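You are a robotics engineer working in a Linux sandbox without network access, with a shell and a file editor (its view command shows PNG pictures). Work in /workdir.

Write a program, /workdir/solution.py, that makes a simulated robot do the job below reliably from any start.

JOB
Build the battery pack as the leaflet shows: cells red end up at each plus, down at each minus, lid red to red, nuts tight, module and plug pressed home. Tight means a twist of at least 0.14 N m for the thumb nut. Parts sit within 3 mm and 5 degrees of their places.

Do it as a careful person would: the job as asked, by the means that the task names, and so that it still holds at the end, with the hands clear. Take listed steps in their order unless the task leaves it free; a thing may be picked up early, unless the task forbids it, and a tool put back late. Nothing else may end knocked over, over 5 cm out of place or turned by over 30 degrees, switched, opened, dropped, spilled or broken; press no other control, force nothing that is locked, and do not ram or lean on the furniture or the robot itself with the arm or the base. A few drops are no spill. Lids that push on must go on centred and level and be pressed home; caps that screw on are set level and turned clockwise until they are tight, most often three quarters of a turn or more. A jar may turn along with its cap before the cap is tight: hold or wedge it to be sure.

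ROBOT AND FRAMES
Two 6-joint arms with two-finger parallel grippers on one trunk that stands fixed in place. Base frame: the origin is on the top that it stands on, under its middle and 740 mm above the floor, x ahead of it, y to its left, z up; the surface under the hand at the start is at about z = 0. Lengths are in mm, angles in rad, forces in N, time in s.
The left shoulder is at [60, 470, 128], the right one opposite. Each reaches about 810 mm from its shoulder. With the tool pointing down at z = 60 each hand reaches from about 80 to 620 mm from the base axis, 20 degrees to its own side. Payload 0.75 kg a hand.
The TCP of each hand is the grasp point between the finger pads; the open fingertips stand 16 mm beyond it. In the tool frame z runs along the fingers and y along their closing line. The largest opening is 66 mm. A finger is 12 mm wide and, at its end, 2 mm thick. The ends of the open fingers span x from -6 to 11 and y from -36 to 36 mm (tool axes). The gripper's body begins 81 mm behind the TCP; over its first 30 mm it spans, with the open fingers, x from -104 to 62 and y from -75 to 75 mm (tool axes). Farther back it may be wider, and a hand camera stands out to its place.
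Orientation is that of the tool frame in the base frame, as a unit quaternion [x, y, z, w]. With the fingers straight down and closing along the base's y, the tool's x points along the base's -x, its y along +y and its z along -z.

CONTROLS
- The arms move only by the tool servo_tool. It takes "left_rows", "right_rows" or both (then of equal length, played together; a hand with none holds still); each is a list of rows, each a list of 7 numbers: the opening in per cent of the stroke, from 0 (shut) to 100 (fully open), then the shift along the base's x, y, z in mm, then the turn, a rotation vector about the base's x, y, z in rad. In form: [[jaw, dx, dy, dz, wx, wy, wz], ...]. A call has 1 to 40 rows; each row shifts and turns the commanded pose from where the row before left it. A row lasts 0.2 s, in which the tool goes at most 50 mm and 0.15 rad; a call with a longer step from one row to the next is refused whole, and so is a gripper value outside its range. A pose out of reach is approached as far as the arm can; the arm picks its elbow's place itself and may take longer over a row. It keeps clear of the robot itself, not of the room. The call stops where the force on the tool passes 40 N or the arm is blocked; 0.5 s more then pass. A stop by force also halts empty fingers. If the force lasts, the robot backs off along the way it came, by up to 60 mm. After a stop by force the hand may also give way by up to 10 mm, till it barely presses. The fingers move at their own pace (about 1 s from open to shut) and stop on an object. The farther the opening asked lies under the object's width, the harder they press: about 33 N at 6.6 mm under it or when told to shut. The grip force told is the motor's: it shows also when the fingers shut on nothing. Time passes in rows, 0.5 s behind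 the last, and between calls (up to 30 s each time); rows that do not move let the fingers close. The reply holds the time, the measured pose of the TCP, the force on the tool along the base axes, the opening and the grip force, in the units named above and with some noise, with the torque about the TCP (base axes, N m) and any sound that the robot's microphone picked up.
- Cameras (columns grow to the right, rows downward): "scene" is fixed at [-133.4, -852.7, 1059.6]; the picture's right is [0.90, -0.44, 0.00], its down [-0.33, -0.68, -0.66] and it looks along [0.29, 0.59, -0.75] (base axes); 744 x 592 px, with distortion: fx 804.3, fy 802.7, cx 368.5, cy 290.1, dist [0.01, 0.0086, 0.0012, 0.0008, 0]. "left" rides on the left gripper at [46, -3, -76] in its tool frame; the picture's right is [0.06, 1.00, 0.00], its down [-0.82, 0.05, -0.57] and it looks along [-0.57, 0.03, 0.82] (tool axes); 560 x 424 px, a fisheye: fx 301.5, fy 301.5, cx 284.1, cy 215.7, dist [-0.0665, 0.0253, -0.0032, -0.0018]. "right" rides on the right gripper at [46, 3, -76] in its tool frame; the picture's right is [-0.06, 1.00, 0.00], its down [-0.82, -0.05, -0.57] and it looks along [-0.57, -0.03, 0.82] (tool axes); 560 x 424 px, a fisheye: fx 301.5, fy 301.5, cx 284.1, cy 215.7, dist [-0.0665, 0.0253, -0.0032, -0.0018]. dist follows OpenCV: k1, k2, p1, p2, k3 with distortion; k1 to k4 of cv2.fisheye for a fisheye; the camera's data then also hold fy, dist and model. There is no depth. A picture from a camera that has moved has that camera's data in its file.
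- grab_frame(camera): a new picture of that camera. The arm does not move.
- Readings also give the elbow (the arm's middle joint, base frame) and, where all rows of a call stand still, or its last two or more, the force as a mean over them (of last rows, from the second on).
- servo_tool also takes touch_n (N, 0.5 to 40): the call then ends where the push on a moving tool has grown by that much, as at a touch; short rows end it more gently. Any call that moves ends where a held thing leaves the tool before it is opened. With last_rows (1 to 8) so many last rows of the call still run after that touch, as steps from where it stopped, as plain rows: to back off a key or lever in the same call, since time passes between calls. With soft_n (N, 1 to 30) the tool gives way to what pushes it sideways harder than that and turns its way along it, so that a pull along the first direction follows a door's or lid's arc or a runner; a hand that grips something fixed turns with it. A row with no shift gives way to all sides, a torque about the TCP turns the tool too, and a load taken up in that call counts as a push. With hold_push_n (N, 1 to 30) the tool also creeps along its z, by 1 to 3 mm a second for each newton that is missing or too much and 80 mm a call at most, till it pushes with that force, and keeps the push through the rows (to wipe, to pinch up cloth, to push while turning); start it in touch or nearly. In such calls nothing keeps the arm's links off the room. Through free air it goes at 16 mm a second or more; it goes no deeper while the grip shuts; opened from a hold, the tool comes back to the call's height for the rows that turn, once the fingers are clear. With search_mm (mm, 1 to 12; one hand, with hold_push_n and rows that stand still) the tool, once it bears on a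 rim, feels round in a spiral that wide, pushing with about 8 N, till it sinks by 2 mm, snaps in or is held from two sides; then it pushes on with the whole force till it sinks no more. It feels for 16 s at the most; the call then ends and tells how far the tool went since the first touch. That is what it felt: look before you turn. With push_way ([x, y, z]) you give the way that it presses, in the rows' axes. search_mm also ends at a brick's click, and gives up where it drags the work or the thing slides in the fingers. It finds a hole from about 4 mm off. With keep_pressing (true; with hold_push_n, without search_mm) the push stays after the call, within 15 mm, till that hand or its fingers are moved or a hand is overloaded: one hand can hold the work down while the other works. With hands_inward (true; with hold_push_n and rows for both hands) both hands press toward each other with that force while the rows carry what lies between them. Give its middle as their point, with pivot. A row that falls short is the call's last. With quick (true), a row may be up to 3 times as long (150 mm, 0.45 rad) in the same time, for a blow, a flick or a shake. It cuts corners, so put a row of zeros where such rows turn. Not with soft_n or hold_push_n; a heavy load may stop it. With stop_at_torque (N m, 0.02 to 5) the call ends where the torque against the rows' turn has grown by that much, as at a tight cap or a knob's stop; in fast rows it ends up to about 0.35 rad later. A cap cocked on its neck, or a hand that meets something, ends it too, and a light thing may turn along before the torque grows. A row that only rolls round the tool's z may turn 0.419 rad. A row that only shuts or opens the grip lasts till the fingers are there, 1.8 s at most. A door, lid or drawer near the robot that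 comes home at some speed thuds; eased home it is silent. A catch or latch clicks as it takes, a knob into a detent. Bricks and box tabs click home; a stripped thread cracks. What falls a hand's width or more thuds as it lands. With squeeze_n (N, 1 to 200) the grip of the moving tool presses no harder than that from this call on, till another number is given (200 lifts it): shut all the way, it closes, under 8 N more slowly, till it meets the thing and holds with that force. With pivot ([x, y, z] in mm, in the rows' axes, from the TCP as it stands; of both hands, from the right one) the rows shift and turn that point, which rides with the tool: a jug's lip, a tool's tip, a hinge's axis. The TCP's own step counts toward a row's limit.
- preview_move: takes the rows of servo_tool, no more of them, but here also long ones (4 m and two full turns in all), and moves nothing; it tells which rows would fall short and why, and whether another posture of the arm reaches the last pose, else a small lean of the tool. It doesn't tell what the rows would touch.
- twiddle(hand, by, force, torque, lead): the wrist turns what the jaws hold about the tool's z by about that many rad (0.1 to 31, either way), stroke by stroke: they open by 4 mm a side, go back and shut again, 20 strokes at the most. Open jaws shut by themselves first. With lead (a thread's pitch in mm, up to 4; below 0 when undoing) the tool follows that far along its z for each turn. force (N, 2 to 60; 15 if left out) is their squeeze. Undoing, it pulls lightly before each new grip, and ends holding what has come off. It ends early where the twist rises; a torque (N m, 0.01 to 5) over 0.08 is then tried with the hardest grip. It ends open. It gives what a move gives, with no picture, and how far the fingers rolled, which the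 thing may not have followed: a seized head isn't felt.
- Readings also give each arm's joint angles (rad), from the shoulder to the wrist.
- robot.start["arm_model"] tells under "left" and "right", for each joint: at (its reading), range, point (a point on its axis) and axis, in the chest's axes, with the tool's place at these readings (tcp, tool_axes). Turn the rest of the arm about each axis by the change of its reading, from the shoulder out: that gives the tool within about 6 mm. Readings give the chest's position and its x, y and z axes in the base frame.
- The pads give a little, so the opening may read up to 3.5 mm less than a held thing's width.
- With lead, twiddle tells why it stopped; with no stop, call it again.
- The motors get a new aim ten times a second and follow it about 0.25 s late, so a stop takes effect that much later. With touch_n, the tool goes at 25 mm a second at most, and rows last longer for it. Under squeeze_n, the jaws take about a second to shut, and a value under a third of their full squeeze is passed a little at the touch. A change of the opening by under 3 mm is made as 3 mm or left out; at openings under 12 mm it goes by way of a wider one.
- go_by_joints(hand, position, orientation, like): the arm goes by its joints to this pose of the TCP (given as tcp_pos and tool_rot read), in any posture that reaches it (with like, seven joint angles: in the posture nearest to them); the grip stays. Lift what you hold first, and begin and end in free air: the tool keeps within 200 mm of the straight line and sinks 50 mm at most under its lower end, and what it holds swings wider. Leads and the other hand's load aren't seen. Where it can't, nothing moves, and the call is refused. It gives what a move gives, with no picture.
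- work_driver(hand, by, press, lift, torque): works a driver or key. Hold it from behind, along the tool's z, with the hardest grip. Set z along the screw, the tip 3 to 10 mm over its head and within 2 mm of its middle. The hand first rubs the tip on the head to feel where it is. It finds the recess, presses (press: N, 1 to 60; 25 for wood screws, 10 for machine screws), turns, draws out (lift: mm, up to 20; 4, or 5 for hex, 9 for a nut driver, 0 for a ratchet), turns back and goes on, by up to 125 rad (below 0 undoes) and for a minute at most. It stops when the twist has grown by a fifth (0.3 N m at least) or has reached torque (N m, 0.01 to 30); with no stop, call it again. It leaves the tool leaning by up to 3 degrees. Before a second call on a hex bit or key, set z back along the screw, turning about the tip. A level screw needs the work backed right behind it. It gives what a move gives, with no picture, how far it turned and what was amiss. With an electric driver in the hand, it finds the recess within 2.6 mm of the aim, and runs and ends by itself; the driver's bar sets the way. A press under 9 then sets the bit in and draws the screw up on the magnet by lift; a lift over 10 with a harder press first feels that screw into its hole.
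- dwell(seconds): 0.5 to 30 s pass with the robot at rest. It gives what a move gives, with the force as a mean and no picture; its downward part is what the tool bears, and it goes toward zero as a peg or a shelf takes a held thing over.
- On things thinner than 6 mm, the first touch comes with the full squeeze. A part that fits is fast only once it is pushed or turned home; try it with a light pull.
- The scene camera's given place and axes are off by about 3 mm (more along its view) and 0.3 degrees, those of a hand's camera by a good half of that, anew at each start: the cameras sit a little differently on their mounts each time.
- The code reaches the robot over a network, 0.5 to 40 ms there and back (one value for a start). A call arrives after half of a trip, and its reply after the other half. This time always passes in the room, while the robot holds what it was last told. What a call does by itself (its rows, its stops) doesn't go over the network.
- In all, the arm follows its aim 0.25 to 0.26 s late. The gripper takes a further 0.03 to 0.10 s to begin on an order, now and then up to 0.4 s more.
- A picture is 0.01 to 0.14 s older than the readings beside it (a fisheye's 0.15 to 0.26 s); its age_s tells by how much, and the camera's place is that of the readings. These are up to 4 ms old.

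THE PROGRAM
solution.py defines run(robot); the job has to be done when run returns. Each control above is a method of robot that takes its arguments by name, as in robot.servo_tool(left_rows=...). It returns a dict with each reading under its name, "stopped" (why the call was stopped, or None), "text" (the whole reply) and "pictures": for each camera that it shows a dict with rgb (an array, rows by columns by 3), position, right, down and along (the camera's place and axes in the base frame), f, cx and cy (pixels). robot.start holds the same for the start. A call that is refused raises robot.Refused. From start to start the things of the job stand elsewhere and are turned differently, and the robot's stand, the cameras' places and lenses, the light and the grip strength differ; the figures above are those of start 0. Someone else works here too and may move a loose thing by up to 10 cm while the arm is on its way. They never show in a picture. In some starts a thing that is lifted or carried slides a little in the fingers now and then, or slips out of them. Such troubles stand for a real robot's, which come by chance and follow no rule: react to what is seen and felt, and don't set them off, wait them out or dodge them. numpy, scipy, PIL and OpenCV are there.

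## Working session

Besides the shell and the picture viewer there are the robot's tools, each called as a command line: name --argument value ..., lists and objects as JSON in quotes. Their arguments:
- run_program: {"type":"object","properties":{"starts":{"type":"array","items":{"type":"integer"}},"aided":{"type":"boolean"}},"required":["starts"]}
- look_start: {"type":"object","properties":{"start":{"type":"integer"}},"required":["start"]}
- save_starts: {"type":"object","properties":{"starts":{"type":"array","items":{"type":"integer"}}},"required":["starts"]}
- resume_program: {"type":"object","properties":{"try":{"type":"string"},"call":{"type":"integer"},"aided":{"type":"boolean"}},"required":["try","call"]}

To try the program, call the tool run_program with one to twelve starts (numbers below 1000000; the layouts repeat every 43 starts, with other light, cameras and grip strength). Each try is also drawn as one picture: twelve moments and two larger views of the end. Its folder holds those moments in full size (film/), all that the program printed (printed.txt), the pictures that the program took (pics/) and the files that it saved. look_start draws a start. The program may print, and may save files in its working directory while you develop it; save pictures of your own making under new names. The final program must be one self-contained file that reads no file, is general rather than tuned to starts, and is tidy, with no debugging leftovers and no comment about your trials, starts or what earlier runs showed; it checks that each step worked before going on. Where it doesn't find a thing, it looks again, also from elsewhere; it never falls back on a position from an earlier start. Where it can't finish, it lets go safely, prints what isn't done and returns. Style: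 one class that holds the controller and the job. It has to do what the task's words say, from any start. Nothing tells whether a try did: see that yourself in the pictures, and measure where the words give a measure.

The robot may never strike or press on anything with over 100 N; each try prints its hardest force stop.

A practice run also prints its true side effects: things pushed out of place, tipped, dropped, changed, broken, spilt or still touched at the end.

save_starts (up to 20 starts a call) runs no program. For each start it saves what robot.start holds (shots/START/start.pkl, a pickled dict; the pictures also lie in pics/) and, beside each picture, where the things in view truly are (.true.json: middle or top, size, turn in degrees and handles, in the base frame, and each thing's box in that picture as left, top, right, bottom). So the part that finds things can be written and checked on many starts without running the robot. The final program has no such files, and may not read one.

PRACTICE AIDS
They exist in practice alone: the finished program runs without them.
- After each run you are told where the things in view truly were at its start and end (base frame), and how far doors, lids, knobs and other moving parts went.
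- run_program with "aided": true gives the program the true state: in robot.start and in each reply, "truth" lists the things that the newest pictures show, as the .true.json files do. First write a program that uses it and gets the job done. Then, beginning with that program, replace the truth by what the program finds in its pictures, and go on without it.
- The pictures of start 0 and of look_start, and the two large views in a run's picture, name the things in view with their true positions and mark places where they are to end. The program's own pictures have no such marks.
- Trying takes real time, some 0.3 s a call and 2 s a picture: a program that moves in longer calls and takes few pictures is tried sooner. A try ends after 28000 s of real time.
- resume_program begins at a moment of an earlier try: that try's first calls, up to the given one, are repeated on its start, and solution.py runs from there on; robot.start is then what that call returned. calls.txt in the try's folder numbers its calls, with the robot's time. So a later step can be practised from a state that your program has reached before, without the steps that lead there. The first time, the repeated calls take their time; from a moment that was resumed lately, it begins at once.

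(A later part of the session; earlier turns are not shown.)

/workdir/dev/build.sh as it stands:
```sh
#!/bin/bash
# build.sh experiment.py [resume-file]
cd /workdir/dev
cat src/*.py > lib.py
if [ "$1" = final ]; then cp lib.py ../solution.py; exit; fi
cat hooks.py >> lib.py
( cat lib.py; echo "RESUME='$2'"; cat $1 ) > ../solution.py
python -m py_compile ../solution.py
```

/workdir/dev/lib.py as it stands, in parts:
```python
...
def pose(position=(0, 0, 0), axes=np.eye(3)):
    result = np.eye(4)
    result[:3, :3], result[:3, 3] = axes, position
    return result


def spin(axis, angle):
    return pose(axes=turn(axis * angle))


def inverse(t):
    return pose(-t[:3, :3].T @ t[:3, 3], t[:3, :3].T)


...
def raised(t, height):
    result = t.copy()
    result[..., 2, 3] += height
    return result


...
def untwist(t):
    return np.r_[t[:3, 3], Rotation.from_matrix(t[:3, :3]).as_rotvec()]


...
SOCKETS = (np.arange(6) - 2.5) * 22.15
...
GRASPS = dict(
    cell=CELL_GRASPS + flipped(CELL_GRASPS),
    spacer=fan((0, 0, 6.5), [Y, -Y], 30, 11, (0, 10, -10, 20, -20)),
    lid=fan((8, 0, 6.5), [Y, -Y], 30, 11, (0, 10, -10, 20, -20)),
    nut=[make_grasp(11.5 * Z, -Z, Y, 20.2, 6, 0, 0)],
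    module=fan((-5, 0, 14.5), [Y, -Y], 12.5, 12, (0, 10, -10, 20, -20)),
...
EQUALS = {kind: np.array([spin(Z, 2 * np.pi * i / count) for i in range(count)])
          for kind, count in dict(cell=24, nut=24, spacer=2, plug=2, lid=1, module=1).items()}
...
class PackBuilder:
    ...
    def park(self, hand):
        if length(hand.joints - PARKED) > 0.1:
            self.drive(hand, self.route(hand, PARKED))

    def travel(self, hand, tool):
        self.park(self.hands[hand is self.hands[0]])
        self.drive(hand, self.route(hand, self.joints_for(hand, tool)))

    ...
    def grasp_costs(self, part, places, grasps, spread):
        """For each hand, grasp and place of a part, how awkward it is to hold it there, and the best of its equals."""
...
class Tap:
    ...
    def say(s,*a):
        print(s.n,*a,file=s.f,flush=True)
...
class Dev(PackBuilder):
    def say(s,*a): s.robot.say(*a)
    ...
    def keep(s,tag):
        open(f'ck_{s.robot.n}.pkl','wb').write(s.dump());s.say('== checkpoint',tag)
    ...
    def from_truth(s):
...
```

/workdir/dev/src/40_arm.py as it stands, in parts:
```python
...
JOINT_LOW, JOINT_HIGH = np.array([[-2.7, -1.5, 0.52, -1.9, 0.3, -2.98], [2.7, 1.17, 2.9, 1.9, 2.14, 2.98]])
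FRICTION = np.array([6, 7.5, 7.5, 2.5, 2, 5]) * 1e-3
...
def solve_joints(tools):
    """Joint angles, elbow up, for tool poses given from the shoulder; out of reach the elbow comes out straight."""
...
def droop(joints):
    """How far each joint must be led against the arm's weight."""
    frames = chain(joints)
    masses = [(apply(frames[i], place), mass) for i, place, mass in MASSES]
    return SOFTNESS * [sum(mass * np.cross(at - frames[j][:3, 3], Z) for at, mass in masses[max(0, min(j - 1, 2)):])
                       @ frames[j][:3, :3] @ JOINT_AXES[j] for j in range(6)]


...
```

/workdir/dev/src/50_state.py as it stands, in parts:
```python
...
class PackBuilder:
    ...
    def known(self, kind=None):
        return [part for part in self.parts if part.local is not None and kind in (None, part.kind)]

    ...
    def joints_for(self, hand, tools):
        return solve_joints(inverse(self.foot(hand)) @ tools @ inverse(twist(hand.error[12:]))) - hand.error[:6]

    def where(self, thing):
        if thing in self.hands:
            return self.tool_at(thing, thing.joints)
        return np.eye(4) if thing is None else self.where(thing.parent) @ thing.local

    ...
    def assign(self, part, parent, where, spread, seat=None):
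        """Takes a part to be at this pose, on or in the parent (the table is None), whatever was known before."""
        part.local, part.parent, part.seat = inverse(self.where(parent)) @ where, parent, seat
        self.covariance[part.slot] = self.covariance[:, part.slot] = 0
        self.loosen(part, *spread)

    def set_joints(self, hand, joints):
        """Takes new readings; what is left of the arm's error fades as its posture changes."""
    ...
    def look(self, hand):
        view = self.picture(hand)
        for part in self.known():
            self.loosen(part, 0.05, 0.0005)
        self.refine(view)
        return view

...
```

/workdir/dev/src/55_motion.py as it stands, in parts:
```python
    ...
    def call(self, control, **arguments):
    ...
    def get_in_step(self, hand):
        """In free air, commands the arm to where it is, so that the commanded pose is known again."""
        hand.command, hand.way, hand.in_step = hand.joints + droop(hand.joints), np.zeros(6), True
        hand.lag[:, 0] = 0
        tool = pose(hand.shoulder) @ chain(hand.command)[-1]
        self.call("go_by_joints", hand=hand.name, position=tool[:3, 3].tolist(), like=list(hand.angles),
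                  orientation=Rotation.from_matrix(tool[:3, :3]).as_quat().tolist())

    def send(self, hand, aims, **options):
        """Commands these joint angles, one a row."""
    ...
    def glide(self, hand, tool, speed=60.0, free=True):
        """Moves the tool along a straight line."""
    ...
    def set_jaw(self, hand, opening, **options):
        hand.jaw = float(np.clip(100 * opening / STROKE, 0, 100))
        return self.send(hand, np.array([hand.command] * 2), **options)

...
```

```bash
cd /workdir/dev; cat src/55_motion* src/60_plan*; cat hooks.py; cat x3.py
```

```text
    # ------------------------------------------------------------ moving

    def call(self, control, **arguments):
        reply = getattr(self.robot, control)(**arguments)
        for hand in self.hands:
            axes = Rotation.from_quat(reply[hand.name + "_tool_rot"]).as_matrix()
            joints = solve_joints(pose(reply[hand.name + "_tcp_pos"] - hand.shoulder, axes))
            if length(joints - hand.joints) > 0.004 or hand.name in str(arguments):
                self.set_joints(hand, joints)
            hand.opening, hand.angles = reply[hand.name + "_grip_width"], reply[hand.name + "_joint angles"]
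        return reply

    def lose_command(self, hand):
        """After a stop or a skill, the arm's commanded pose is known only roughly."""
        hand.command, hand.way, hand.in_step = hand.joints + droop(hand.joints), np.zeros(6), False
        hand.lag[:, 0] = 0
        hand.lag_doubt[:, 0, 0] += 0.01 ** 2

    def get_in_step(self, hand):
        """In free air, commands the arm to where it is, so that the commanded pose is known again."""
        hand.command, hand.way, hand.in_step = hand.joints + droop(hand.joints), np.zeros(6), True
        hand.lag[:, 0] = 0
        tool = pose(hand.shoulder) @ chain(hand.command)[-1]
        self.call("go_by_joints", hand=hand.name, position=tool[:3, 3].tolist(), like=list(hand.angles),
                  orientation=Rotation.from_matrix(tool[:3, :3]).as_quat().tolist())

    def send(self, hand, aims, **options):
        """Commands these joint angles, one a row."""
        for first in range(0, len(aims), 40):
            batch = aims[first:first + 40]
            tools = np.array([chain(joints)[-1] for joints in (hand.command, *batch)])
            turns = Rotation.from_matrix(tools[1:, :3, :3] @ tools[:-1, :3, :3].transpose(0, 2, 1)).as_rotvec()
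            rows = np.c_[np.full(len(batch), hand.jaw), np.diff(tools[:, :3, 3], axis=0), turns]
            reply = self.call("servo_tool", **{hand.name + "_rows": rows.tolist()}, **options)
            hand.command = batch[-1]
            if reply["stopped"]:
                self.lose_command(hand)
                raise Setback(f"the {hand.name} arm was stopped: {reply['stopped']}")
        return reply

    def drive(self, hand, path, speed=180.0, free=True):
        """Takes the joints along a path, leading each by its friction; in free air the arm's lag is learnt."""
        points = np.array([hand.joints, *path])
        points = np.concatenate([points[:1], *[np.linspace(a, b, 2 + int(length(b - a) / 0.05))[1:]
                                               for a, b in zip(points, points[1:])]])
        tools = np.array([chain(joints)[-1] for joints in points])
        cost = np.maximum.reduce([length(np.diff(tools[:, :3, 3], axis=0)), 330 * abs(np.diff(points, axis=0)).max(1),
                                  330 * length(np.diff(tools[:, :3, :3], axis=0).reshape(-1, 9)) / np.sqrt(2)])
        done = np.r_[0, np.cumsum(cost + 1e-9)]
        count = int(np.ceil(1.6 * done[-1] / (0.2 * speed))) + 2
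        share = (1 - np.cos(np.linspace(0, np.pi, count + 1))) / 2
        stops = np.column_stack([np.interp(share * done[-1], done, column) for column in points.T])
        steps, aims = np.diff(stops, axis=0), []
        moving = np.ptp(stops, axis=0) > 5e-4
        for stop, step in zip(stops, [steps[0], *steps]):
            hand.way = np.where(moving & (step != 0), np.sign(step), hand.way)
            aims += [np.where(moving, stop + droop(stop) + hand.lag[:, 0] + hand.lag[:, 1] * hand.way, hand.command)]
        reply = self.send(hand, np.array([*aims, aims[-1]]))
        if free:
            self.learn_lag(hand, stops[-1] - hand.joints, hand.way * moving, length(stops[-1] - stops[0]))
        return reply

    @staticmethod
    def learn_lag(hand, short, way, distance):
        """Each joint ends short by its droop and by its friction along its way: a small Kalman filter a joint."""
        hand.lag_doubt += np.diag([0.002, 0.0005]) ** 2 * (min(distance, 1) + 0.1)
        for j in np.flatnonzero(way):
            sense, doubt = np.array([1, way[j]]), hand.lag_doubt[j]
            gain = doubt @ sense / (sense @ doubt @ sense + 0.0012 ** 2)
            hand.lag[j] += gain * short[j]
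            hand.lag_doubt[j] = doubt - np.outer(gain, sense @ doubt)
        hand.lag[:, 1] = hand.lag[:, 1].clip(0, 3 * FRICTION)

    def glide(self, hand, tool, speed=60.0, free=True):
        """Moves the tool along a straight line."""
        start = self.where(hand)
        way = untwist(inverse(start) @ tool)
        shares = np.linspace(0, 1, 2 + int(length(way[:3]) / 10))[1:]
        path = self.joints_for(hand, np.array([start @ twist(way * share) for share in shares]))
        if (path < JOINT_LOW - 0.2).any() or (abs(path) > 3.04).any():
            raise Setback(f"out of the {hand.name} arm's reach")
        return self.drive(hand, path, speed, free)

    def miss(self, hand, tool, lever):
        """How far the tool is from a pose, at the worst of the points within the lever's length."""
        way = untwist(inverse(tool) @ self.where(hand))
        return length(way[:3]) + lever * length(way[3:]) / 2

    def reach(self, hand, tool, tolerance, lever=50.0):
        for _ in range(5):
            self.glide(hand, tool)
            if self.miss(hand, tool, lever) < tolerance:
                break

    def set_jaw(self, hand, opening, **options):
        hand.jaw = float(np.clip(100 * opening / STROKE, 0, 100))
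        return self.send(hand, np.array([hand.command] * 2), **options)

    def trim(self, hand, tool, point, tolerance=0.25):
        """Brings a point of the tool over its place, and the tool's heading right, by small turns of the wrist."""
        for _ in range(4):
            now = self.where(hand)
            at, effect = apply(now, point), self.motion(hand)[:, hand.slot][:, 3:6]
            miss = np.r_[(apply(tool, point) - at)[:2], 60 * untwist(tool @ inverse(now))[5]]
            if length(miss) < tolerance:
                break
            effect = np.r_[(adjoint(pose(-at)) @ effect)[:2], 60 * effect[5:]]
            step = np.linalg.solve(effect.T @ effect + 400 * np.eye(3), effect.T @ miss)
            self.drive(hand, [hand.joints + np.r_[0, 0, 0, step]], 30)

    # ------------------------------------------------------------ keeping clear

    def arm_balls(self, hand, joints):
        """Balls that fill an arm's two long links, in the base frame."""
        frames = [self.foot(hand) @ frame for frame in chain(joints + hand.error[:6])]
        centres = np.concatenate([np.linspace(frames[a][:3, 3], frames[b][:3, 3], 7)[1:] for a, b in ((1, 2), (2, 4))])
        return np.c_[centres, np.repeat([55, 42], 6)][2:]

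    def clearance(self, hand, centres, radii, ignore=()):
        """For each set of balls, its least gap to the parts, the fixtures and the other arm (not to the table)."""
        least = np.full(len(centres), 60.0)
        parts = [(part.shape, self.where(part)) for part in self.known() if part not in ignore]
        for shape, where in parts + self.fixtures:
            local = apply(inverse(where), centres)
            near = length(np.maximum(abs(local - shape.middle) - (shape.high - shape.middle), 0)) - radii < least[:, None]
            gap = np.full(near.shape, np.inf)
            gap[near] = gaps(shape, local[near])
            least = np.minimum(least, (gap - radii).min(1))
        other = self.hands[hand is self.hands[0]]
        balls = np.r_[self.arm_balls(other, other.joints), [[*apply(self.where(other), (0, 0, -90)), 125]]]
        for ball in balls:
            least = np.minimum(least, (length(centres - ball[:3]) - radii).min(1) - ball[3])
        return least

    def carried_balls(self, hand):
        balls = hand_balls(hand.opening)
        if hand.held:
            load = part_balls(hand.held.shape)
            balls = np.r_[balls, np.c_[apply(hand.held.local, load[:, :3]), load[:, 3]]]
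        return balls

    def passable(self, hand, path):
        """Whether the arm keeps its distance along a path; near the ends, no more than it has there."""
        points = np.array([hand.joints, *path])
        if ((points[1:-1] < JOINT_LOW) | (points[1:-1] > JOINT_HIGH)).any():
            return False
        points = np.concatenate([np.linspace(a, b, 3 + int(length(b - a) / 0.05)) for a, b in zip(points, points[1:])])
        balls, tools = self.carried_balls(hand), np.array([self.tool_at(hand, joints) for joints in points])
        links = np.array([self.arm_balls(hand, joints) for joints in points])
        centres = np.concatenate([[apply(tool, balls[:, :3]) for tool in tools], links[..., :3]], 1)
        radii = np.r_[balls[:, 3], links[0, :, 3]]
        gap = np.minimum(self.clearance(hand, centres, radii, [hand.held]), (centres[..., 2] - radii).min(1))
        done = np.r_[0, np.cumsum(length(np.diff(centres[:, :len(balls)], axis=0)).max(1))]
        needed = np.minimum(np.minimum(gap[0] + 0.1 * done, gap[-1] + 0.1 * (done[-1] - done)) - 2, 22)
        return (gap >= needed).all()

    def lifted(self, hand, joints, height, draw_in=0.0):
        """The posture with the same turn of the tool in which hand and load are at least so high, within reach."""
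        tool, balls = self.tool_at(hand, joints), self.carried_balls(hand)
        tool = raised(tool, max(0.0, height - (apply(tool, balls[:, :3])[:, 2] - balls[:, 3]).min()))
        wrist = apply(tool, -HAND * Z) - hand.shoulder
        out = length(wrist[:2])
        tool[:2, 3] -= wrist[:2] * (1 - min(max(out - draw_in, 230), np.sqrt(585 ** 2 - wrist[2] ** 2)) / out)
        return self.joints_for(hand, tool).clip(JOINT_LOW, JOINT_HIGH)

    def route(self, hand, goal):
        """A clear path to a posture; a long one leads high over the table, where something may have been moved to."""
        start = hand.joints
        if length(self.tool_at(hand, goal)[:2, 3] - self.where(hand)[:2, 3]) < 60 and self.passable(hand, [goal]):
            return [goal]
        for height, draw_in in ((120, 0), (150, 0), (130, 60), (190, 30), (190, 120)):
            path = [self.lifted(hand, start, height, draw_in), self.lifted(hand, goal, height, draw_in), goal]
            if self.passable(hand, path):
                return path
        for _ in range(60):
            ends = [self.lifted(hand, joints, *self.random.uniform((90, 0), (220, 150))) for joints in (start, goal)]
            middle = (ends[0] + ends[1]) / 2 + self.random.normal(0, [0.4, 0.3, 0.3, 0.3, 0.3, 0.8])
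            path = [ends[0], self.lifted(hand, middle.clip(JOINT_LOW, JOINT_HIGH), 130), ends[1], goal]
            if self.passable(hand, path):
                return path
        raise Setback(f"no clear way for the {hand.name} arm")

    def park(self, hand):
        if length(hand.joints - PARKED) > 0.1:
            self.drive(hand, self.route(hand, PARKED))

    def travel(self, hand, tool):
        self.park(self.hands[hand is self.hands[0]])
        self.drive(hand, self.route(hand, self.joints_for(hand, tool)))

    # ------------------------------------------------------------ choosing grasps

    def grasp_costs(self, part, places, grasps, spread):
        """For each hand, grasp and place of a part, how awkward it is to hold it there, and the best of its equals."""
        equals = EQUALS[part.kind]
        tools = np.array(places)[None, :, None] @ equals @ np.array([grasp.tool for grasp in grasps])[:, None, None]
        level = (abs(tools[..., 2, 1]) < 0.13) & (tools[..., 2, 2] < -0.45)
        costs = np.full((2, *level.shape), np.inf)
        for hand, cost in zip(self.hands, costs):
            if not level.any():
                break
            joints = np.stack([self.joints_for(hand, raised(tools[level], height)) for height in (0, 35)])
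            room = np.minimum(joints - JOINT_LOW, JOINT_HIGH - joints).min(0)
            strain = (0.3 * (1 - room / 0.25).clip(0) ** 2).sum(1) + 0.02 * abs(joints[0, :, 5])
            cost[level] = np.where(room.min(1) > 0, strain + 0.3 * (1 + tools[level][:, 2, 2]), np.inf)
            for grasp, some, tool in zip(grasps, cost, tools):
                within, balls = np.isfinite(some), hand_balls(grasp.width + spread)
                balls[-len(BODY_BALLS):, 3] += 6
                centres = balls[:, :3] @ tool[within][:, :3, :3].transpose(0, 2, 1) + tool[within][:, None, :3, 3]
                gap, above = np.zeros(len(centres)), (centres[..., 2] - balls[:, 3]).min(1) > 0.5
                gap[above] = self.clearance(hand, centres[above], balls[:, 3], [part])
                some[within] += np.where(gap > 0.5, grasp.cost + 1 / gap.clip(0.5), np.inf)
        return costs.min(-1), costs.argmin(-1)



# ================= development hooks
import pickle, time, sys, os, traceback
np.set_printoptions(precision=2, suppress=True, linewidth=200)
TRUE_KIND={'cell cradle':'cradle','teal cell':'cell','yellow cell spacer':'spacer','contact lid':'lid','thumb nut':'nut','blue protection module':'module','orange link plug':'plug','cell stand':'stand'}
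class Tap:
    def __init__(s,robot): s.r=robot; s.start=robot.start; s.Refused=robot.Refused; s.n=0; s.log=[]; s.truth=robot.start.get('truth'); s.f=open('log.txt','w'); s.t0=time.time()
    def say(s,*a):
        print(s.n,*a,file=s.f,flush=True)
    def __getattr__(s,name):
        def f(**k):
            r=getattr(s.r,name)(**k); s.n+=1; s.last=r
            if r.get('truth'): s.truth=r['truth']
            s.log.append((s.n,name,k,{a:b for a,b in r.items() if a!='pictures'}))
            if r.get('stopped') or 'sound' in r.get('text','') or name not in('servo_tool','grab_frame'):
                s.say('!',name,[l for l in r['text'].split('\n') if not l.startswith(('left_','right_','chest','clock'))],r.get('stopped'))
            return r
        return f
def true_pose(t):
    k=TRUE_KIND[t['name']];R=turn([0,0,np.radians(t['yaw'])])@turn([np.radians(t['tilt']),0,0]);c=np.array(t['centre'],float)
    if k=='cell': c[2]=np.mean(t['foot_top_z']);return pose(c,R)
    if k=='plug': return pose(c-R[:,2]*16,R)
    return pose([c[0],c[1],t['foot_top_z'][0]],R)
class Dev(PackBuilder):
    def say(s,*a): s.robot.say(*a)
    def dump(s):
        return pickle.dumps(({k:v for k,v in s.__dict__.items() if k!='robot'},s.robot.n))
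    def keep(s,tag):
        open(f'ck_{s.robot.n}.pkl','wb').write(s.dump());s.say('== checkpoint',tag)
    def picture(s,hand):
        v=super().picture(hand);open(f'pre_{s.robot.n}.pkl','wb').write(s.dump());return v
    def refine(s,view,parts=None):
        t=time.time();c=view.camera.copy();super().refine(view,parts);d=untwist(inverse(c)@view.camera)
        s.say('  fit',view.hand.name[0],'%.1fmm %.2fdeg'%(length(d[:3]),np.degrees(length(d[3:]))),' '.join('%s%d:%.2f'%(p.kind[:2],s.parts.index(p),p.match) for p in s.known() if p.match>0),'%.1fs'%(time.time()-t))
        open(f'post_{s.robot.n}.pkl','wb').write(s.dump())
    def from_truth(s):
        th={}
        for t in s.robot.start['truth']+s.robot.grab_frame(camera='scene')['truth']: th[(t['name'],tuple(t['centre']))]=t
        for t in sorted(th.values(),key=lambda t:'stand' not in t['name']):
            if 'leaflet' in t['name'] and 'battery' in t['name']:
                T=pose(t['centre'][:2]+[0],turn([0,0,np.radians(t['yaw'])]))@pose((0,-96.5,0),turn(-.47*X))
                s.fixtures.append((make_shape([box(ANY,span(420),(0,100),(0,300))]),T))
            k=TRUE_KIND.get(t['name'])
            if not k: continue
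            p=[p for p in s.parts if p.kind==k and p.local is None][0];T=true_pose(t)
            if k=='cell' and T[2,3]>20:
                l=apply(inverse(s.where(s.stand)),T[:3,3]);x,y=min(STAND_HOLES,key=lambda h:length(l[:2]-h))
                s.assign(p,s.stand,s.where(s.stand)@pose((x,y,37.5))@spin(X,np.radians(t['tilt'])),(.4,0,.2,.01),(x,y))
            else: s.assign(p,None,T,(1,.02 if k!='cell' else .3,.1,.002))
def run(robot):
    import __main__
    sys.modules.setdefault(Record.__module__,__main__)
    if not hasattr(sys.modules[Record.__module__],'Record'): sys.modules[Record.__module__].Record=Record
    tap=Tap(robot)
    try:
        if RESUME:
            b=Dev.__new__(Dev);d,tap.n=pickle.load(open(RESUME,'rb'));b.__dict__.update(d);b.robot=tap
        else: b=Dev(tap)
        experiment(b)
    except Exception:
        tap.say(traceback.format_exc());print(traceback.format_exc()[-600:])
    pickle.dump(tap.log,open('calls.pkl','wb'));print('calls',tap.n,'real %.0f s'%(time.time()-tap.t0))
def experiment(b):
    b.from_truth();L,R=b.hands;D=[]
    for h in b.hands: b.get_in_step(h)
    for h in b.hands: b.park(h)
    down=pose(axes=np.diag([-1.,1,-1]));rng=b.random
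    for h in (R,L):
        n=0
        while n<12:
            c=np.r_[rng.uniform(120,330),-np.sign(h.shoulder[1])*rng.uniform(-350,60),150];a=np.arctan2(*(c-h.shoulder)[1::-1])
            T=pose(c)@spin(Z,a+rng.uniform(-2,2))@spin(Y,rng.uniform(-.7,.7)*(n%2))@down
            q=b.joints_for(h,raised(T,40))
            if (q<JOINT_LOW).any() or (q>JOINT_HIGH).any(): continue
            n+=1;pt=apply(inverse(T),c-[0,0,45]);o=[]
            def err(T): 
                D.append((h.name,len(o),h.joints,h.command,h.way));e=apply(b.where(h),pt)-apply(T,pt);o.append('%.2f,%.1f/%.0f'%(length(e[:2]),e[2],1e3*length(untwist(inverse(T)@b.where(h))[3:])))
            b.travel(h,raised(T,40));err(raised(T,40))
            b.glide(h,raised(T,15));err(raised(T,15))
            b.glide(h,raised(T,4),30);err(raised(T,4));k=b.robot.n
            b.trim(h,raised(T,4),pt);err(raised(T,4));k=b.robot.n-k
            T=raised(b.where(h),-7);b.glide(h,T,20);err(T)
            b.say(k,'  '.join(o))
        b.say((h.lag*1e3).T.round(1).tolist())
    pickle.dump(D,open('id.pkl','wb'))
```

```bash
cd /workdir/dev; cat > x4.py <<'EOF'
def experiment(b):
    b.from_truth();L,R=b.hands
    for h in b.hands: b.get_in_step(h)
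    for h in b.hands: b.park(h)
    down=pose(axes=np.diag([-1.,1,-1]));rng=b.random
    for h in (R,L):
        n=0
        while n<3:
            c=np.r_[rng.uniform(120,330),-np.sign(h.shoulder[1])*rng.uniform(-350,60),150];a=np.arctan2(*(c-h.shoulder)[1::-1])
            T=pose(c)@spin(Z,a+rng.uniform(-2,2))@spin(Y,rng.uniform(-.7,.7)*(n%2))@down
            q=b.joints_for(h,raised(T,40))
            if (q<JOINT_LOW).any() or (q>JOINT_HIGH).any(): continue
            n+=1
            def show(tag): b.say(tag,((h.command-h.joints)*1e3).round(1).tolist(),(b.where(h)[:3,3]-T[:3,3]).round(1).tolist())
            b.travel(h,raised(T,40));b.glide(h,T);b.say(h.name,h.joints.round(2),h.way,(droop(h.joints)*1e3).round(1));show('glide')
            for t in (1,3,10):
                b.call('dwell',seconds=t,**{}) ;b.set_joints(h,solve_joints(pose(b.robot.last[h.name+'_tcp_pos']-h.shoulder,Rotation.from_quat(b.robot.last[h.name+'_tool_rot']).as_matrix())));show('dw%d'%t)
            q=b.joints_for(h,T);base=q+droop(q)
            for k in range(3):
                amp=np.linspace(2,.3,19)*(-1)**np.arange(19)*(1 if k!=1 else -1)
                b.send(h,np.array([base+FRICTION*a for a in np.r_[np.repeat(amp,2),0,0]]));show('dith')
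                if k==1: base=base+q-h.joints
EOF
./build.sh x4.py
```

```text
(no output)
```

run_program --starts '[4]' --aided true

```text
start 4: the program ran to its end; ended at 321 s after 55 calls; force stops 0; side effects: none; picture: runs/013_start4/film.png
truly, at the start (base frame, mm): cell cradle middle [246.0, 34.0, 45.0], turned -90.0 degrees; teal cell middle [184.0, 251.0, 38.0], turned -65.0 degrees; teal cell middle [131.0, 268.0, 38.0], turned -15.0 degrees; teal cell middle [164.0, 200.0, 38.0], turned 35.0 degrees; teal cell middle [148.0, 234.0, 38.0], turned 85.0 degrees; teal cell middle [289.0, 329.0, 9.0], turned 11.0 degrees; teal cell middle [200.0, 217.0, 38.0], turned -175.0 degrees; yellow cell spacer middle [119.0, -115.0, 6.0], turned -44.0 degrees; contact lid middle [282.0, -250.0, 10.0], turned -81.0 degrees; thumb nut middle [324.0, -80.0, 8.0], turned 117.0 degrees; thumb nut middle [340.0, -219.0, 8.0], turned -103.0 degrees; blue protection module middle [287.0, 454.0, 9.0], turned 109.0 degrees; orange link plug middle [464.0, -217.0, 6.0], turned -162.0 degrees; battery pack leaflet middle [550.0, 44.0, 133.0], turned -94.0 degrees; cell stand middle [166.0, 243.0, 10.0], turned -65.0 degrees
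truly, at the end (base frame, mm): cell cradle middle [246.0, 34.0, 45.0], turned -90.0 degrees; teal cell middle [184.0, 251.0, 38.0], turned -65.0 degrees; teal cell middle [131.0, 268.0, 38.0], turned -15.0 degrees; teal cell middle [164.0, 200.0, 38.0], turned 35.0 degrees; teal cell middle [148.0, 234.0, 38.0], turned 85.0 degrees; teal cell middle [289.0, 329.0, 9.0], turned 11.0 degrees; teal cell middle [200.0, 217.0, 38.0], turned -175.0 degrees; yellow cell spacer middle [119.0, -115.0, 6.0], turned -44.0 degrees; contact lid middle [282.0, -250.0, 10.0], turned -81.0 degrees; thumb nut middle [324.0, -80.0, 8.0], turned 117.0 degrees; thumb nut middle [340.0, -219.0, 8.0], turned -103.0 degrees; blue protection module middle [287.0, 454.0, 9.0], turned 109.0 degrees; orange link plug middle [464.0, -217.0, 6.0], turned -162.0 degrees; cell stand middle [166.0, 243.0, 10.0], turned -65.0 degrees; battery pack leaflet middle [550.0, 44.0, 133.0], turned -94.0 degrees
calls 55 real 95 s
```

```bash
cd /workdir; cat $(ls -d runs/* | tail -1)/log.txt | cut -c1-200
```

```text
2 ! go_by_joints [] None
3 ! go_by_joints [] None
7 right [ 0.88 -0.16  1.99  0.    1.29  1.84] [ 1.  1.  1.  1. -1.  1.] [ 0.  -7.3 -9.4  0.  -0.   0. ]
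7 glide [0.8, -3.4, 1.1, 1.5, -5.6, 0.4] [0.5, 2.5, 5.0]
8 ! dwell [] None
8 dw1 [0.7, -3.2, -0.1, 1.5, -4.5, 0.4] [0.4, 2.4, 4.7]
9 ! dwell [] None
9 dw3 [0.9, -4.2, -1.4, -0.1, -4.6, 1.0] [0.0, 2.3, 4.0]
10 ! dwell [] None
10 dw10 [-0.1, -5.2, -3.4, 0.3, -3.5, 1.6] [-0.4, 2.2, 3.1]
11 dith [-3.0, -9.9, -8.0, -1.2, -3.1, -3.4] [-1.0, 0.6, -0.4]
12 dith [-3.0, -11.5, -7.7, 0.9, -1.3, 0.5] [-0.4, 0.7, -0.8]
13 dith [-0.9, -12.2, -8.4, -2.7, -2.8, -1.7] [-0.4, -0.3, -0.4]
16 right [ 1.    0.56  1.16  0.7   1.4  -1.63] [ 1.  1.  1.  1. -1. -1.] [  0.  -15.3  -9.7   0.    0.   -0. ]
16 glide [3.8, -1.7, -15.4, 10.1, 7.8, 1.8] [-0.4, -0.5, -0.5]
17 ! dwell [] None
17 dw1 [3.3, -2.9, -14.2, 10.8, 6.3, 0.6] [-0.6, -0.5, -0.8]
18 ! dwell [] None
18 dw3 [2.2, -2.5, -17.9, 10.4, 9.5, 1.9] [-1.2, -0.4, -1.7]
19 ! dwell [] None
19 dw10 [1.2, -5.6, -18.2, 9.6, 8.5, 2.0] [-1.9, -0.3, -3.3]
20 dith [1.7, -20.1, -10.8, 5.6, -0.7, 0.9] [1.3, -1.1, -3.5]
21 dith [-0.2, -14.4, -11.7, 2.2, 4.2, 3.6] [0.4, 0.1, -0.4]
22 dith [-1.0, -24.9, -14.2, 2.3, 0.7, -0.8] [-1.0, -0.7, -6.2]
24 right [ 0.51 -0.23  2.09  0.    1.29 -0.91] [-1.  1.  1. -1. -1. -1.] [ 0.  -6.3 -9.3  0.   0.  -0. ]
24 glide [-6.3, -3.9, 2.9, -3.7, -6.2, -7.0] [-0.6, -0.3, -0.8]
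25 ! dwell [] None
25 dw1 [-5.8, -3.5, 1.8, -3.7, -5.6, -6.5] [-0.7, -0.5, -1.0]
26 ! dwell [] None
26 dw3 [-6.0, -4.0, 0.9, -3.3, -6.1, -6.8] [-1.0, -0.7, -1.4]
27 ! dwell [] None
27 dw10 [-4.8, -4.0, -2.6, -2.9, -4.6, -5.7] [-1.4, -1.4, -2.4]
28 dith [-1.6, -7.9, -5.0, -2.0, -3.1, -0.2] [0.1, 1.0, 0.8]
29 dith [-4.6, -10.9, -6.0, 0.0, -8.9, -8.0] [-1.3, 0.7, -0.3]
30 dith [-3.6, -12.0, -8.8, -0.4, -3.1, -3.2] [0.4, 0.0, -1.1]
33 left [-0.96  0.22  1.54 -0.    1.38  0.8 ] [ 1.  1.  1.  1. -1.  1.] [  0.  -11.8  -9.5  -0.    0.   -0. ]
33 glide [5.7, -5.1, -1.5, 1.4, -5.4, 3.1] [-0.5, 0.1, 0.6]
34 ! dwell [] None
34 dw1 [5.3, -6.1, -1.4, 1.5, -6.5, 2.7] [-0.5, 0.3, 0.2]
35 ! dwell [] None
35 dw3 [5.3, -8.2, -1.6, -0.4, -6.4, 3.1] [-0.2, 0.5, -0.7]
36 ! dwell [] None
36 dw10 [4.2, -9.4, -4.3, -0.2, -4.5, 1.9] [0.0, 1.0, -2.0]
37 dith [3.5, -16.1, -9.5, 0.6, -3.7, 0.4] [-1.7, -0.4, -1.8]
38 dith [-1.7, -11.6, -14.6, 0.2, 2.9, -1.9] [0.1, 1.0, -1.4]
39 dith [-1.1, -13.6, -11.4, -1.5, -2.5, 3.2] [-0.1, 0.2, 0.1]
41 left [-1.08 -0.43  2.27 -0.11  1.47 -0.54] [-1.  1.  1. -1. -1.  1.] [ 0.  -3.8 -9.1 -0.   0.   0. ]
41 glide [-6.6, 1.0, -2.7, -1.1, 0.2, -2.7] [0.2, -1.3, 0.1]
42 ! dwell [] None
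42 dw1 [-6.4, 1.3, -3.6, -1.0, 0.9, -2.6] [0.1, -1.2, -0.1]
43 ! dwell [] None
43 dw3 [-6.4, -0.2, -4.9, -0.9, 0.7, -3.3] [-0.1, -0.9, -0.7]
44 ! dwell [] None
44 dw10 [-6.2, 0.3, -7.8, -0.8, 3.0, -3.4] [-0.3, -0.6, -1.4]
45 dith [-0.7, -6.9, -8.7, -0.1, 3.7, -1.6] [0.6, -0.7, -0.6]
46 dith [-7.8, -5.8, -4.4, -1.3, 0.6, -5.6] [2.3, -0.6, 0.8]
47 dith [0.6, -4.6, -9.5, -4.1, -0.9, -1.7] [-1.7, 1.3, -1.1]
49 left [-0.97 -0.04  1.88  0.    1.3  -1.99] [-1.  1.  1.  1. -1.  1.] [ 0.  -8.7 -9.4  0.  -0.   0. ]
49 glide [-5.5, -6.8, 0.9, 1.2, 2.7, 0.8] [1.3, -1.2, 0.4]
50 ! dwell [] None
50 dw1 [-5.4, -6.7, -0.3, 1.2, 3.8, 0.9] [1.2, -1.1, 0.1]
51 ! dwell [] None
51 dw3 [-3.9, -8.2, -0.9, -1.1, 4.2, 3.0] [1.1, -1.1, -0.6]
52 ! dwell [] None
52 dw10 [-4.2, -10.2, -3.1, 0.4, 2.2, 2.3] [0.4, -0.4, -1.9]
53 dith [-3.3, -11.1, -10.6, 0.2, 5.7, -0.8] [1.4, -0.1, -1.2]
54 dith [-2.0, -13.7, -10.1, -0.4, 1.8, 0.7] [0.8, 0.2, -1.9]
55 dith [-1.4, -9.9, -12.0, -0.0, 3.9, 3.8] [-0.3, 0.0, 0.7]
```

```bash
cd /workdir/dev; cat > x5.py <<'EOF'
def choose(b,part,goal):
    G=GRASPS[part.kind];c,e=b.grasp_costs(part,[b.where(part),goal],G,10)
    t=c.sum(2);h,g=np.unravel_index(t.argmin(),t.shape);b.say('choose',part.kind,h,g,c[h,g])
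    E=EQUALS[part.kind];return b.hands[h],G[g],E[e[h,g,0]],E[e[h,g,1]]
def err(b,h,T,tag):
    d=untwist(inverse(T)@b.where(h.held or h));d=np.r_[T[:3,:3]@d[:3],np.degrees(T[:3,:3]@d[3:])]
    b.say(tag,d.round(1).tolist(),b.robot.last.get(h.name+'_force'),b.robot.last.get(h.name+'_grip_width'))
def pick(b,h,part,g,e):
    T=lambda:b.where(part)@e@g.tool
    b.set_jaw(h,g.width+10);b.travel(h,raised(T(),60));b.look(h);b.glide(h,raised(T(),32));b.look(h);b.glide(h,raised(T(),10));b.glide(h,T(),30);err(b,h,T(),'at')
    b.set_jaw(h,0);err(b,h,T(),'shut')
    part.local=part.local@e;W=b.where(h);l=inverse(W)@b.where(part);l[1,3]=0
    b.assign(part,h,W@l,(1,.03,1,.03));h.held=part;l=part.local.copy()
    b.glide(h,raised(W,40));b.look(h);b.say('held',untwist(inverse(l)@part.local),h.opening)
def experiment(b):
    b.from_truth();L,R=b.hands
    for h in b.hands: b.get_in_step(h)
    for h in b.hands: b.park(h)
    for i,off in zip((0,2,4,1,3),(0,1,2,0,3)):
        cells=[c for c in b.known('cell') if c.parent is b.stand and (b.where(c)[2,2]>0)==(i%2==0)]
        if not cells: continue
        c=cells[0];S=pose((SOCKETS[i],0,37.6))@spin(X,np.pi*(i%2))
        h,g,e0,e1=choose(b,c,b.where(b.cradle)@S);pick(b,h,c,g,e0)
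        P=lambda z,o=0:raised(b.where(b.cradle)@pose((0,o,0))@S@e1,z);T=lambda z,o=0:P(z,o)@inverse(c.local)
        b.travel(h,T(78));b.look(h);err(b,h,P(78),'hi');b.glide(h,T(70));b.glide(h,T(26));b.look(h);err(b,h,P(26),'low')
        b.glide(h,T(22,off),20);err(b,h,P(22),'low2');b.glide(h,T(10,off),20,False);err(b,h,P(10),'in')
        b.glide(h,T(-4),20,False);err(b,h,P(0),'home');b.look(h);err(b,h,P(0),'home');b.glide(h,b.where(h),20,False)
        b.set_jaw(h,28);h.held=None;b.assign(c,b.cradle,P(0),(.5,0,1,.02));b.glide(h,raised(b.where(h),45));b.look(h);b.say('seat',untwist(inverse(S@e1)@c.local))
        b.keep('cell')
EOF
./build.sh x5.py; export OMP_NUM_THREADS=1; cat fake.py | head -50; timeout 300 python fake.py 4; cut -c1-170 /tmp/fake/log.txt | grep -v fit | tail -12
```

```text
# kinematic stand-in for the robot: for crash tests only
import sys,os,pickle,json,importlib.util,numpy as np
from scipy.spatial.transform import Rotation
def load_solution(path='/workdir/solution.py'):
    sp=importlib.util.spec_from_file_location('solution',path);m=importlib.util.module_from_spec(sp);sys.modules['solution']=m;sp.loader.exec_module(m);return m
def shot(s):
    d=pickle.load(open(f'/workdir/shots/{s}/start.pkl','rb'));th={}
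    for c in ['scene','left','right']:
        f=f'/workdir/shots/{s}/pics/000_{c}.true.json'
        if os.path.exists(f):
            for t in json.load(open(f))['things']: th[(t['name'],tuple(t['centre']))]=t
    d['truth']=list(th.values());return d
class Fake:
    class Refused(Exception): pass
    def __init__(s,n,m):
        s.start=shot(n);s.m=m;s.T={h:m.pose(s.start[h+'_tcp_pos'],Rotation.from_quat(s.start[h+'_tool_rot']).as_matrix()) for h in('left','right')};s.w={h:66.1 for h in s.T}
        s.M={h:m.inverse(s.T[h])@m.camera_pose(s.start['pictures'][h]) for h in s.T};s.rows=0
    def reply(s):
        r=dict(stopped=None,text='')
        for h,T in s.T.items(): r.update({h+'_tcp_pos':T[:3,3].copy(),h+'_tool_rot':Rotation.from_matrix(T[:3,:3]).as_quat(),h+'_grip_width':s.w[h],h+'_force':np.zeros(3),h+'_torque':np.zeros(3),h+"_finger_force":0,h+"_joint angles":[0]*7})
        return r
    def servo_tool(s,**k):
        for h in s.T:
            for r in k.get(h+'_rows',[]):
                assert np.linalg.norm(r[1:4])<=50 and np.linalg.norm(r[4:])<=.15,r
                s.T[h]=s.m.pose(s.T[h][:3,3]+r[1:4],s.m.turn(r[4:])@s.T[h][:3,:3]);s.w[h]=r[0]*.661;s.rows+=1
        return s.reply()
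    def go_by_joints(s,hand,position,orientation,like):
        s.T[hand]=s.m.pose(position,Rotation.from_quat(orientation).as_matrix());return s.reply()
    def preview_move(s,**k): return dict(text='')
    def grab_frame(s,camera):
        p=dict(s.start['pictures'][camera])
        if camera!='scene':
            C=s.T[camera]@s.M[camera];p.update(position=C[:3,3],right=C[:3,0],down=C[:3,1],along=C[:3,2])
        return dict(pictures={camera:p},truth=[],text='')
if __name__=='__main__':
    os.makedirs('/tmp/fake',exist_ok=True);os.chdir('/tmp/fake');m=load_solution();m.run(Fake(int(sys.argv[1]),m))
on.py", line 1056, in run
    experiment(b)
    ~~~~~~~~~~^^^
  File "/workdir/solution.py", line 1085, in experiment
    b.travel(h,T(78));b.look(h);err(b,h,P(78),'hi');b.glide(h,T(70));b.glide(h,T(26));b.look(h);err(b,h,P(26),'low')
    ~~~~~~~~^^^^^^^^^
  File "/workdir/solution.py", line 971, in travel
    self.drive(hand, self.route(hand, self.joints_for(hand, tool)))
                     ~~~~~~~~~~^^^^^^^^^^^^^^^^^^^^^^^^^^^^^^^^^^^
  File "/workdir/solution.py", line 963, in route
    raise Setback(f"no clear way for the {hand.name} arm")
solution.Setback: no clear way for the left arm

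calls 15 real 4 s
    experiment(b)
    ~~~~~~~~~~^^^
  File "/workdir/solution.py", line 1085, in experiment
    b.travel(h,T(78));b.look(h);err(b,h,P(78),'hi');b.glide(h,T(70));b.glide(h,T(26));b.look(h);err(b,h,P(26),'low')
    ~~~~~~~~^^^^^^^^^
  File "/workdir/solution.py", line 971, in travel
    self.drive(hand, self.route(hand, self.joints_for(hand, tool)))
                     ~~~~~~~~~~^^^^^^^^^^^^^^^^^^^^^^^^^^^^^^^^^^^
  File "/workdir/solution.py", line 963, in route
    raise Setback(f"no clear way for the {hand.name} arm")
solution.Setback: no clear way for the left arm
```

```bash
cd /workdir/dev; sed -i 's/b.glide(h,raised(W,40))/b.glide(h,raised(W,75))/' x5.py; python - <<'EOF'
s=open('hooks.py').read()
s=s.replace("        t=time.time();c=view.camera.copy();","        if type(s.robot.r).__name__=='Fake':\n            for p in s.known(): p.match=1.\n            return\n        t=time.time();c=view.camera.copy();")
open('hooks.py','w').write(s)
EOF
./build.sh x5.py; export OMP_NUM_THREADS=1; timeout 300 python fake.py 4 >/dev/null; cut -c1-170 /tmp/fake/log.txt | grep -v fit | tail -12
```

```text
75 choose cell 0 13 [0.05 0.09]
82 at [-0.1, 0.2, -0.2, 0.0, 0.0, -0.0] [0. 0. 0.] 28.000000000000004
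83 shut [-0.1, 0.2, -0.2, 0.0, 0.0, -0.0] [0. 0. 0.] 0.0
85 held [0. 0. 0. 0. 0. 0.] 0.0
87 hi [0.1, -0.3, 4.4, -0.5, -0.2, 0.0] None None
90 low [0.0, 0.0, 0.3, -0.0, -0.0, 0.0] None None
91 low2 [3.1, -0.2, 0.3, -0.0, -0.0, -0.0] [0. 0. 0.] 0.0
92 in [3.0, 0.0, 0.1, -0.0, -0.0, -0.0] [0. 0. 0.] 0.0
93 home [-0.1, 0.1, -4.0, 0.0, -0.0, -0.0] [0. 0. 0.] 0.0
94 home [-0.1, 0.1, -4.0, 0.0, -0.0, -0.0] None None
98 seat [0. 0. 0. 0. 0. 0.]
98 == checkpoint cell
```

run_program --starts '[4]' --aided true

```text
start 4: the program ran to its end; ended at 181 s after 98 calls; force stops 0; side effects: none; picture: runs/014_start4/film.png
truly, at the start (base frame, mm): cell cradle middle [246.0, 34.0, 45.0], turned -90.0 degrees; teal cell middle [184.0, 251.0, 38.0], turned -65.0 degrees; teal cell middle [131.0, 268.0, 38.0], turned -15.0 degrees; teal cell middle [164.0, 200.0, 38.0], turned 35.0 degrees; teal cell middle [148.0, 234.0, 38.0], turned 85.0 degrees; teal cell middle [289.0, 329.0, 9.0], turned 11.0 degrees; teal cell middle [200.0, 217.0, 38.0], turned -175.0 degrees; yellow cell spacer middle [119.0, -115.0, 6.0], turned -44.0 degrees; contact lid middle [282.0, -250.0, 10.0], turned -81.0 degrees; thumb nut middle [324.0, -80.0, 8.0], turned 117.0 degrees; thumb nut middle [340.0, -219.0, 8.0], turned -103.0 degrees; blue protection module middle [287.0, 454.0, 9.0], turned 109.0 degrees; orange link plug middle [464.0, -217.0, 6.0], turned -162.0 degrees; battery pack leaflet middle [550.0, 44.0, 133.0], turned -94.0 degrees; cell stand middle [166.0, 243.0, 10.0], turned -65.0 degrees
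truly, at the end (base frame, mm): cell cradle middle [246.0, 34.0, 45.0], turned -90.0 degrees; teal cell middle [246.0, 89.0, 43.0], turned 127.0 degrees; teal cell middle [246.0, 67.0, 43.0], turned -39.0 degrees; teal cell middle [247.0, 45.0, 43.0], turned 85.0 degrees; teal cell middle [247.0, 23.0, 43.0], turned 52.0 degrees; teal cell middle [289.0, 329.0, 9.0], turned 11.0 degrees; teal cell middle [200.0, 217.0, 38.0], turned -175.0 degrees; yellow cell spacer middle [119.0, -115.0, 6.0], turned -44.0 degrees; contact lid middle [282.0, -250.0, 10.0], turned -81.0 degrees; thumb nut middle [324.0, -80.0, 8.0], turned 117.0 degrees; thumb nut middle [340.0, -219.0, 8.0], turned -103.0 degrees; blue protection module middle [287.0, 454.0, 9.0], turned 109.0 degrees; cell stand middle [166.0, 243.0, 10.0], turned -65.0 degrees; battery pack leaflet middle [550.0, 44.0, 133.0], turned -94.0 degrees
calls 98 real 107 s
```

```bash
cd /workdir; cat $(ls -d runs/* | tail -1)/log.txt | cut -c1-170
```

```text
2 ! go_by_joints [] None
3 ! go_by_joints [] None
5 choose cell 0 1 [0.18 0.1 ]
8   fit l 3.1mm 5.26deg cr0:0.74 st1:0.96 ce2:0.73 ce3:0.79 ce4:0.76 ce5:0.85 ce7:0.93 mo12:0.34 0.3s
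10   fit l 0.4mm 0.07deg cr0:0.70 st1:0.92 ce2:0.73 ce3:0.78 ce4:0.73 ce5:0.79 ce7:0.90 mo12:0.24 0.2s
12 at [0.3, 0.3, -0.9, 0.0, 0.1, 0.1] [-1.2, -1.2, 2.5] 28.0
13 shut [0.2, 0.5, -1.3, 0.0, 0.1, 0.1] [-0.3, 0.3, 4.9] 16.8
15   fit l 0.2mm 0.13deg cr0:0.94 st1:0.96 ce2:0.86 ce3:0.83 ce4:0.74 ce5:0.89 ce7:0.86 mo12:0.27 0.2s
15 held [-0.8   0.05 -0.05  0.01  0.    0.  ] 16.8
18   fit l 2.2mm 0.57deg cr0:0.91 st1:0.63 ce2:0.60 li9:0.61 0.1s
18 hi [-1.6, -0.1, 0.1, 0.1, -0.6, 0.0] None None
21   fit l 0.7mm 0.13deg cr0:0.88 st1:0.93 ce2:0.61 li9:0.80 0.2s
21 low [-0.1, -0.2, 0.1, -0.2, 0.0, -0.2] None None
22 low2 [0.4, -0.1, 0.8, -0.1, -0.0, -0.2] [0.3, -0.5, 0.8] 16.8
23 in [0.3, 0.2, 1.4, -0.2, -0.1, 0.2] [0.2, -0.8, 0.0] 16.8
24 home [0.7, -1.1, 7.5, -0.6, -0.3, 0.0] [-0.8, 0.8, 18.6] 16.8
25   fit l 0.3mm 0.06deg cr0:0.81 ce2:0.57 li9:0.62 0.1s
25 home [0.1, -0.5, 7.1, -0.7, -0.3, 0.0] None None
29   fit l 0.1mm 0.13deg cr0:0.90 st1:0.74 ce2:0.63 sp8:0.98 li9:0.79 nu11:0.94 0.2s
29 seat [-0.03  0.13  3.13 -0.    0.01  0.  ]
29 == checkpoint cell
29 choose cell 0 1 [0.15 0.08]
32   fit l 0.7mm 0.12deg cr0:0.65 st1:0.95 ce3:0.79 ce4:0.72 ce5:0.90 ce7:0.88 sp8:0.99 0.2s
34   fit l 0.3mm 0.06deg cr0:0.50 st1:0.95 ce3:0.82 ce4:0.66 ce5:0.91 ce7:0.87 sp8:0.98 0.1s
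36 at [0.9, -0.1, -1.2, -0.1, 0.0, -0.0] [-1.0, 0.6, 1.4] 28.0
37 shut [0.9, 0.1, -1.3, -0.1, 0.0, 0.1] [0.0, -0.9, 2.5] 16.8
39   fit l 0.2mm 0.02deg cr0:0.82 st1:0.97 ce3:0.84 ce4:0.77 ce5:0.88 ce7:0.92 sp8:0.99 0.3s
39 held [ 0.51  0.08 -0.39  0.   -0.    0.  ] 16.8
41   fit l 0.0mm 0.12deg cr0:0.93 ce2:1.00 ce4:0.73 sp8:0.97 nu10:0.82 nu11:0.88 pl13:0.96 0.2s
41 hi [-3.2, -0.5, 0.9, -0.0, -0.1, -0.3] None None
44   fit l 0.6mm 0.12deg cr0:0.84 ce2:0.77 ce4:0.68 sp8:0.96 nu10:0.81 nu11:0.86 0.2s
44 low [-0.2, 0.6, 1.0, -0.1, -0.0, -0.0] None None
45 low2 [0.9, -0.6, -0.9, 0.1, -0.0, -0.0] [-0.6, 2.3, 0.1] 16.8
46 in [0.9, -0.6, -0.6, -0.1, 0.2, 0.2] [-2.1, 1.8, 1.0] 16.8
47 home [0.8, -0.5, 5.4, -0.2, -0.0, 0.1] [-1.1, 2.8, 12.8] 16.8
48   fit l 0.5mm 0.02deg cr0:0.86 ce2:0.89 ce4:0.60 sp8:0.92 nu10:0.86 nu11:0.80 0.1s
48 home [0.3, -0.1, 5.4, -0.4, -0.0, -0.0] None None
52   fit l 0.2mm 0.04deg cr0:0.88 ce2:0.77 ce4:0.67 sp8:0.95 nu10:0.85 nu11:0.82 0.1s
52 seat [-0.01 -0.08  3.74 -0.    0.01 -0.  ]
52 == checkpoint cell
52 choose cell 0 13 [0.05 0.1 ]
55   fit l 0.3mm 0.12deg cr0:0.69 st1:0.79 ce2:0.67 ce3:0.93 ce4:0.85 ce5:0.90 ce6:0.03 ce7:0.84 0.2s
57   fit l 0.3mm 0.02deg cr0:0.69 st1:0.90 ce2:0.88 ce3:0.86 ce4:0.89 ce5:0.84 ce6:0.09 ce7:0.88 0.2s
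59 at [-1.8, 0.6, -0.2, 0.2, 0.2, -0.7] [-0.3, -0.2, 1.9] 28.0
60 shut [-1.3, 0.6, -0.3, 0.1, 0.1, -0.8] [0.0, -0.7, 2.7] 17.1
62   fit l 0.3mm 0.06deg cr0:0.68 st1:0.76 ce2:0.46 ce3:0.86 ce4:0.89 ce6:0.01 0.2s
62 held [-1.19  0.27  0.55 -0.02  0.01 -0.  ] 17.1
64   fit l 0.9mm 0.13deg cr0:0.91 ce2:0.92 ce3:0.85 li9:0.68 0.2s
64 hi [-2.6, -0.2, 1.5, -0.5, -0.3, -0.1] None None
67   fit l 0.5mm 0.06deg cr0:0.87 ce2:0.84 ce3:0.86 li9:0.68 0.1s
67 low [-0.2, 0.5, -0.0, 0.2, 0.2, -0.1] None None
68 low2 [0.5, -0.0, -0.6, 0.0, 0.0, -0.1] [-0.3, -0.8, 1.0] 17.1
69 in [0.6, 0.2, 0.4, -0.1, 0.0, -0.0] [0.1, -0.7, 0.5] 17.1
70 home [1.1, -1.6, 4.5, -0.7, -0.2, 0.1] [-0.6, 1.2, 13.7] 16.8
71   fit l 0.4mm 0.04deg cr0:0.87 ce2:0.71 ce3:0.17 ce4:0.44 li9:0.66 0.1s
71 home [0.5, -0.8, 4.3, -0.8, -0.2, -0.0] None None
75   fit l 1.1mm 0.10deg cr0:0.86 ce2:0.81 ce3:0.89 ce4:0.67 sp8:0.97 li9:0.66 nu11:1.00 0.2s
75 seat [ 0.19 -0.18 -4.56  0.    0.02 -0.  ]
75 == checkpoint cell
75 choose cell 0 13 [0.05 0.09]
78   fit l 0.4mm 0.08deg cr0:0.60 st1:0.95 ce2:0.82 ce3:0.88 ce4:0.72 ce5:0.95 ce6:0.06 ce7:0.90 nu10:0.85 0.2s
80   fit l 0.3mm 0.07deg cr0:0.59 st1:0.91 ce2:0.78 ce3:0.76 ce4:0.93 ce5:0.86 ce6:0.06 ce7:0.91 0.2s
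82 at [0.9, -0.5, 0.3, -0.0, 0.1, 0.2] [-0.6, 0.3, 1.2] 28.0
83 shut [1.2, -0.5, 0.1, 0.0, -0.1, 0.1] [0.1, -0.6, 4.7] 16.8
85   fit l 0.4mm 0.05deg cr0:0.61 st1:0.99 ce2:0.91 ce3:1.00 ce5:0.89 ce6:0.10 mo12:0.13 0.2s
85 held [-0.77 -0.02  0.89  0.01  0.01  0.  ] 16.8
87   fit l 0.9mm 0.04deg cr0:0.90 ce3:0.86 ce4:1.00 ce5:0.70 sp8:0.90 li9:0.63 0.2s
87 hi [-5.4, -0.5, -1.5, 0.2, -0.1, -0.2] None None
90   fit l 0.8mm 0.07deg cr0:0.91 ce3:0.85 ce4:0.80 ce5:0.81 sp8:0.76 li9:0.63 0.1s
90 low [0.7, 0.5, 0.1, 0.2, 0.0, -0.0] None None
91 low2 [2.5, -0.1, -1.7, 0.1, -0.1, -0.3] [-0.1, -0.5, 0.9] 16.8
92 in [1.1, -0.2, -0.1, -0.1, 0.3, -0.2] [-1.2, 0.0, 0.9] 16.8
93 home [0.9, -1.4, 4.3, -0.5, 0.1, 0.1] [-2.1, 2.0, 12.7] 16.8
94   fit l 0.5mm 0.02deg cr0:0.84 ce3:0.86 ce4:0.76 ce5:0.55 sp8:0.91 li9:0.61 0.1s
94 home [0.5, -0.7, 4.4, -0.6, 0.1, 0.0] None None
98   fit l 0.3mm 0.07deg cr0:0.88 ce3:0.87 ce4:0.84 ce5:0.96 li9:0.63 nu11:0.93 0.1s
98 seat [ 0.65  0.18 -4.26 -0.    0.02 -0.  ]
98 == checkpoint cell
```

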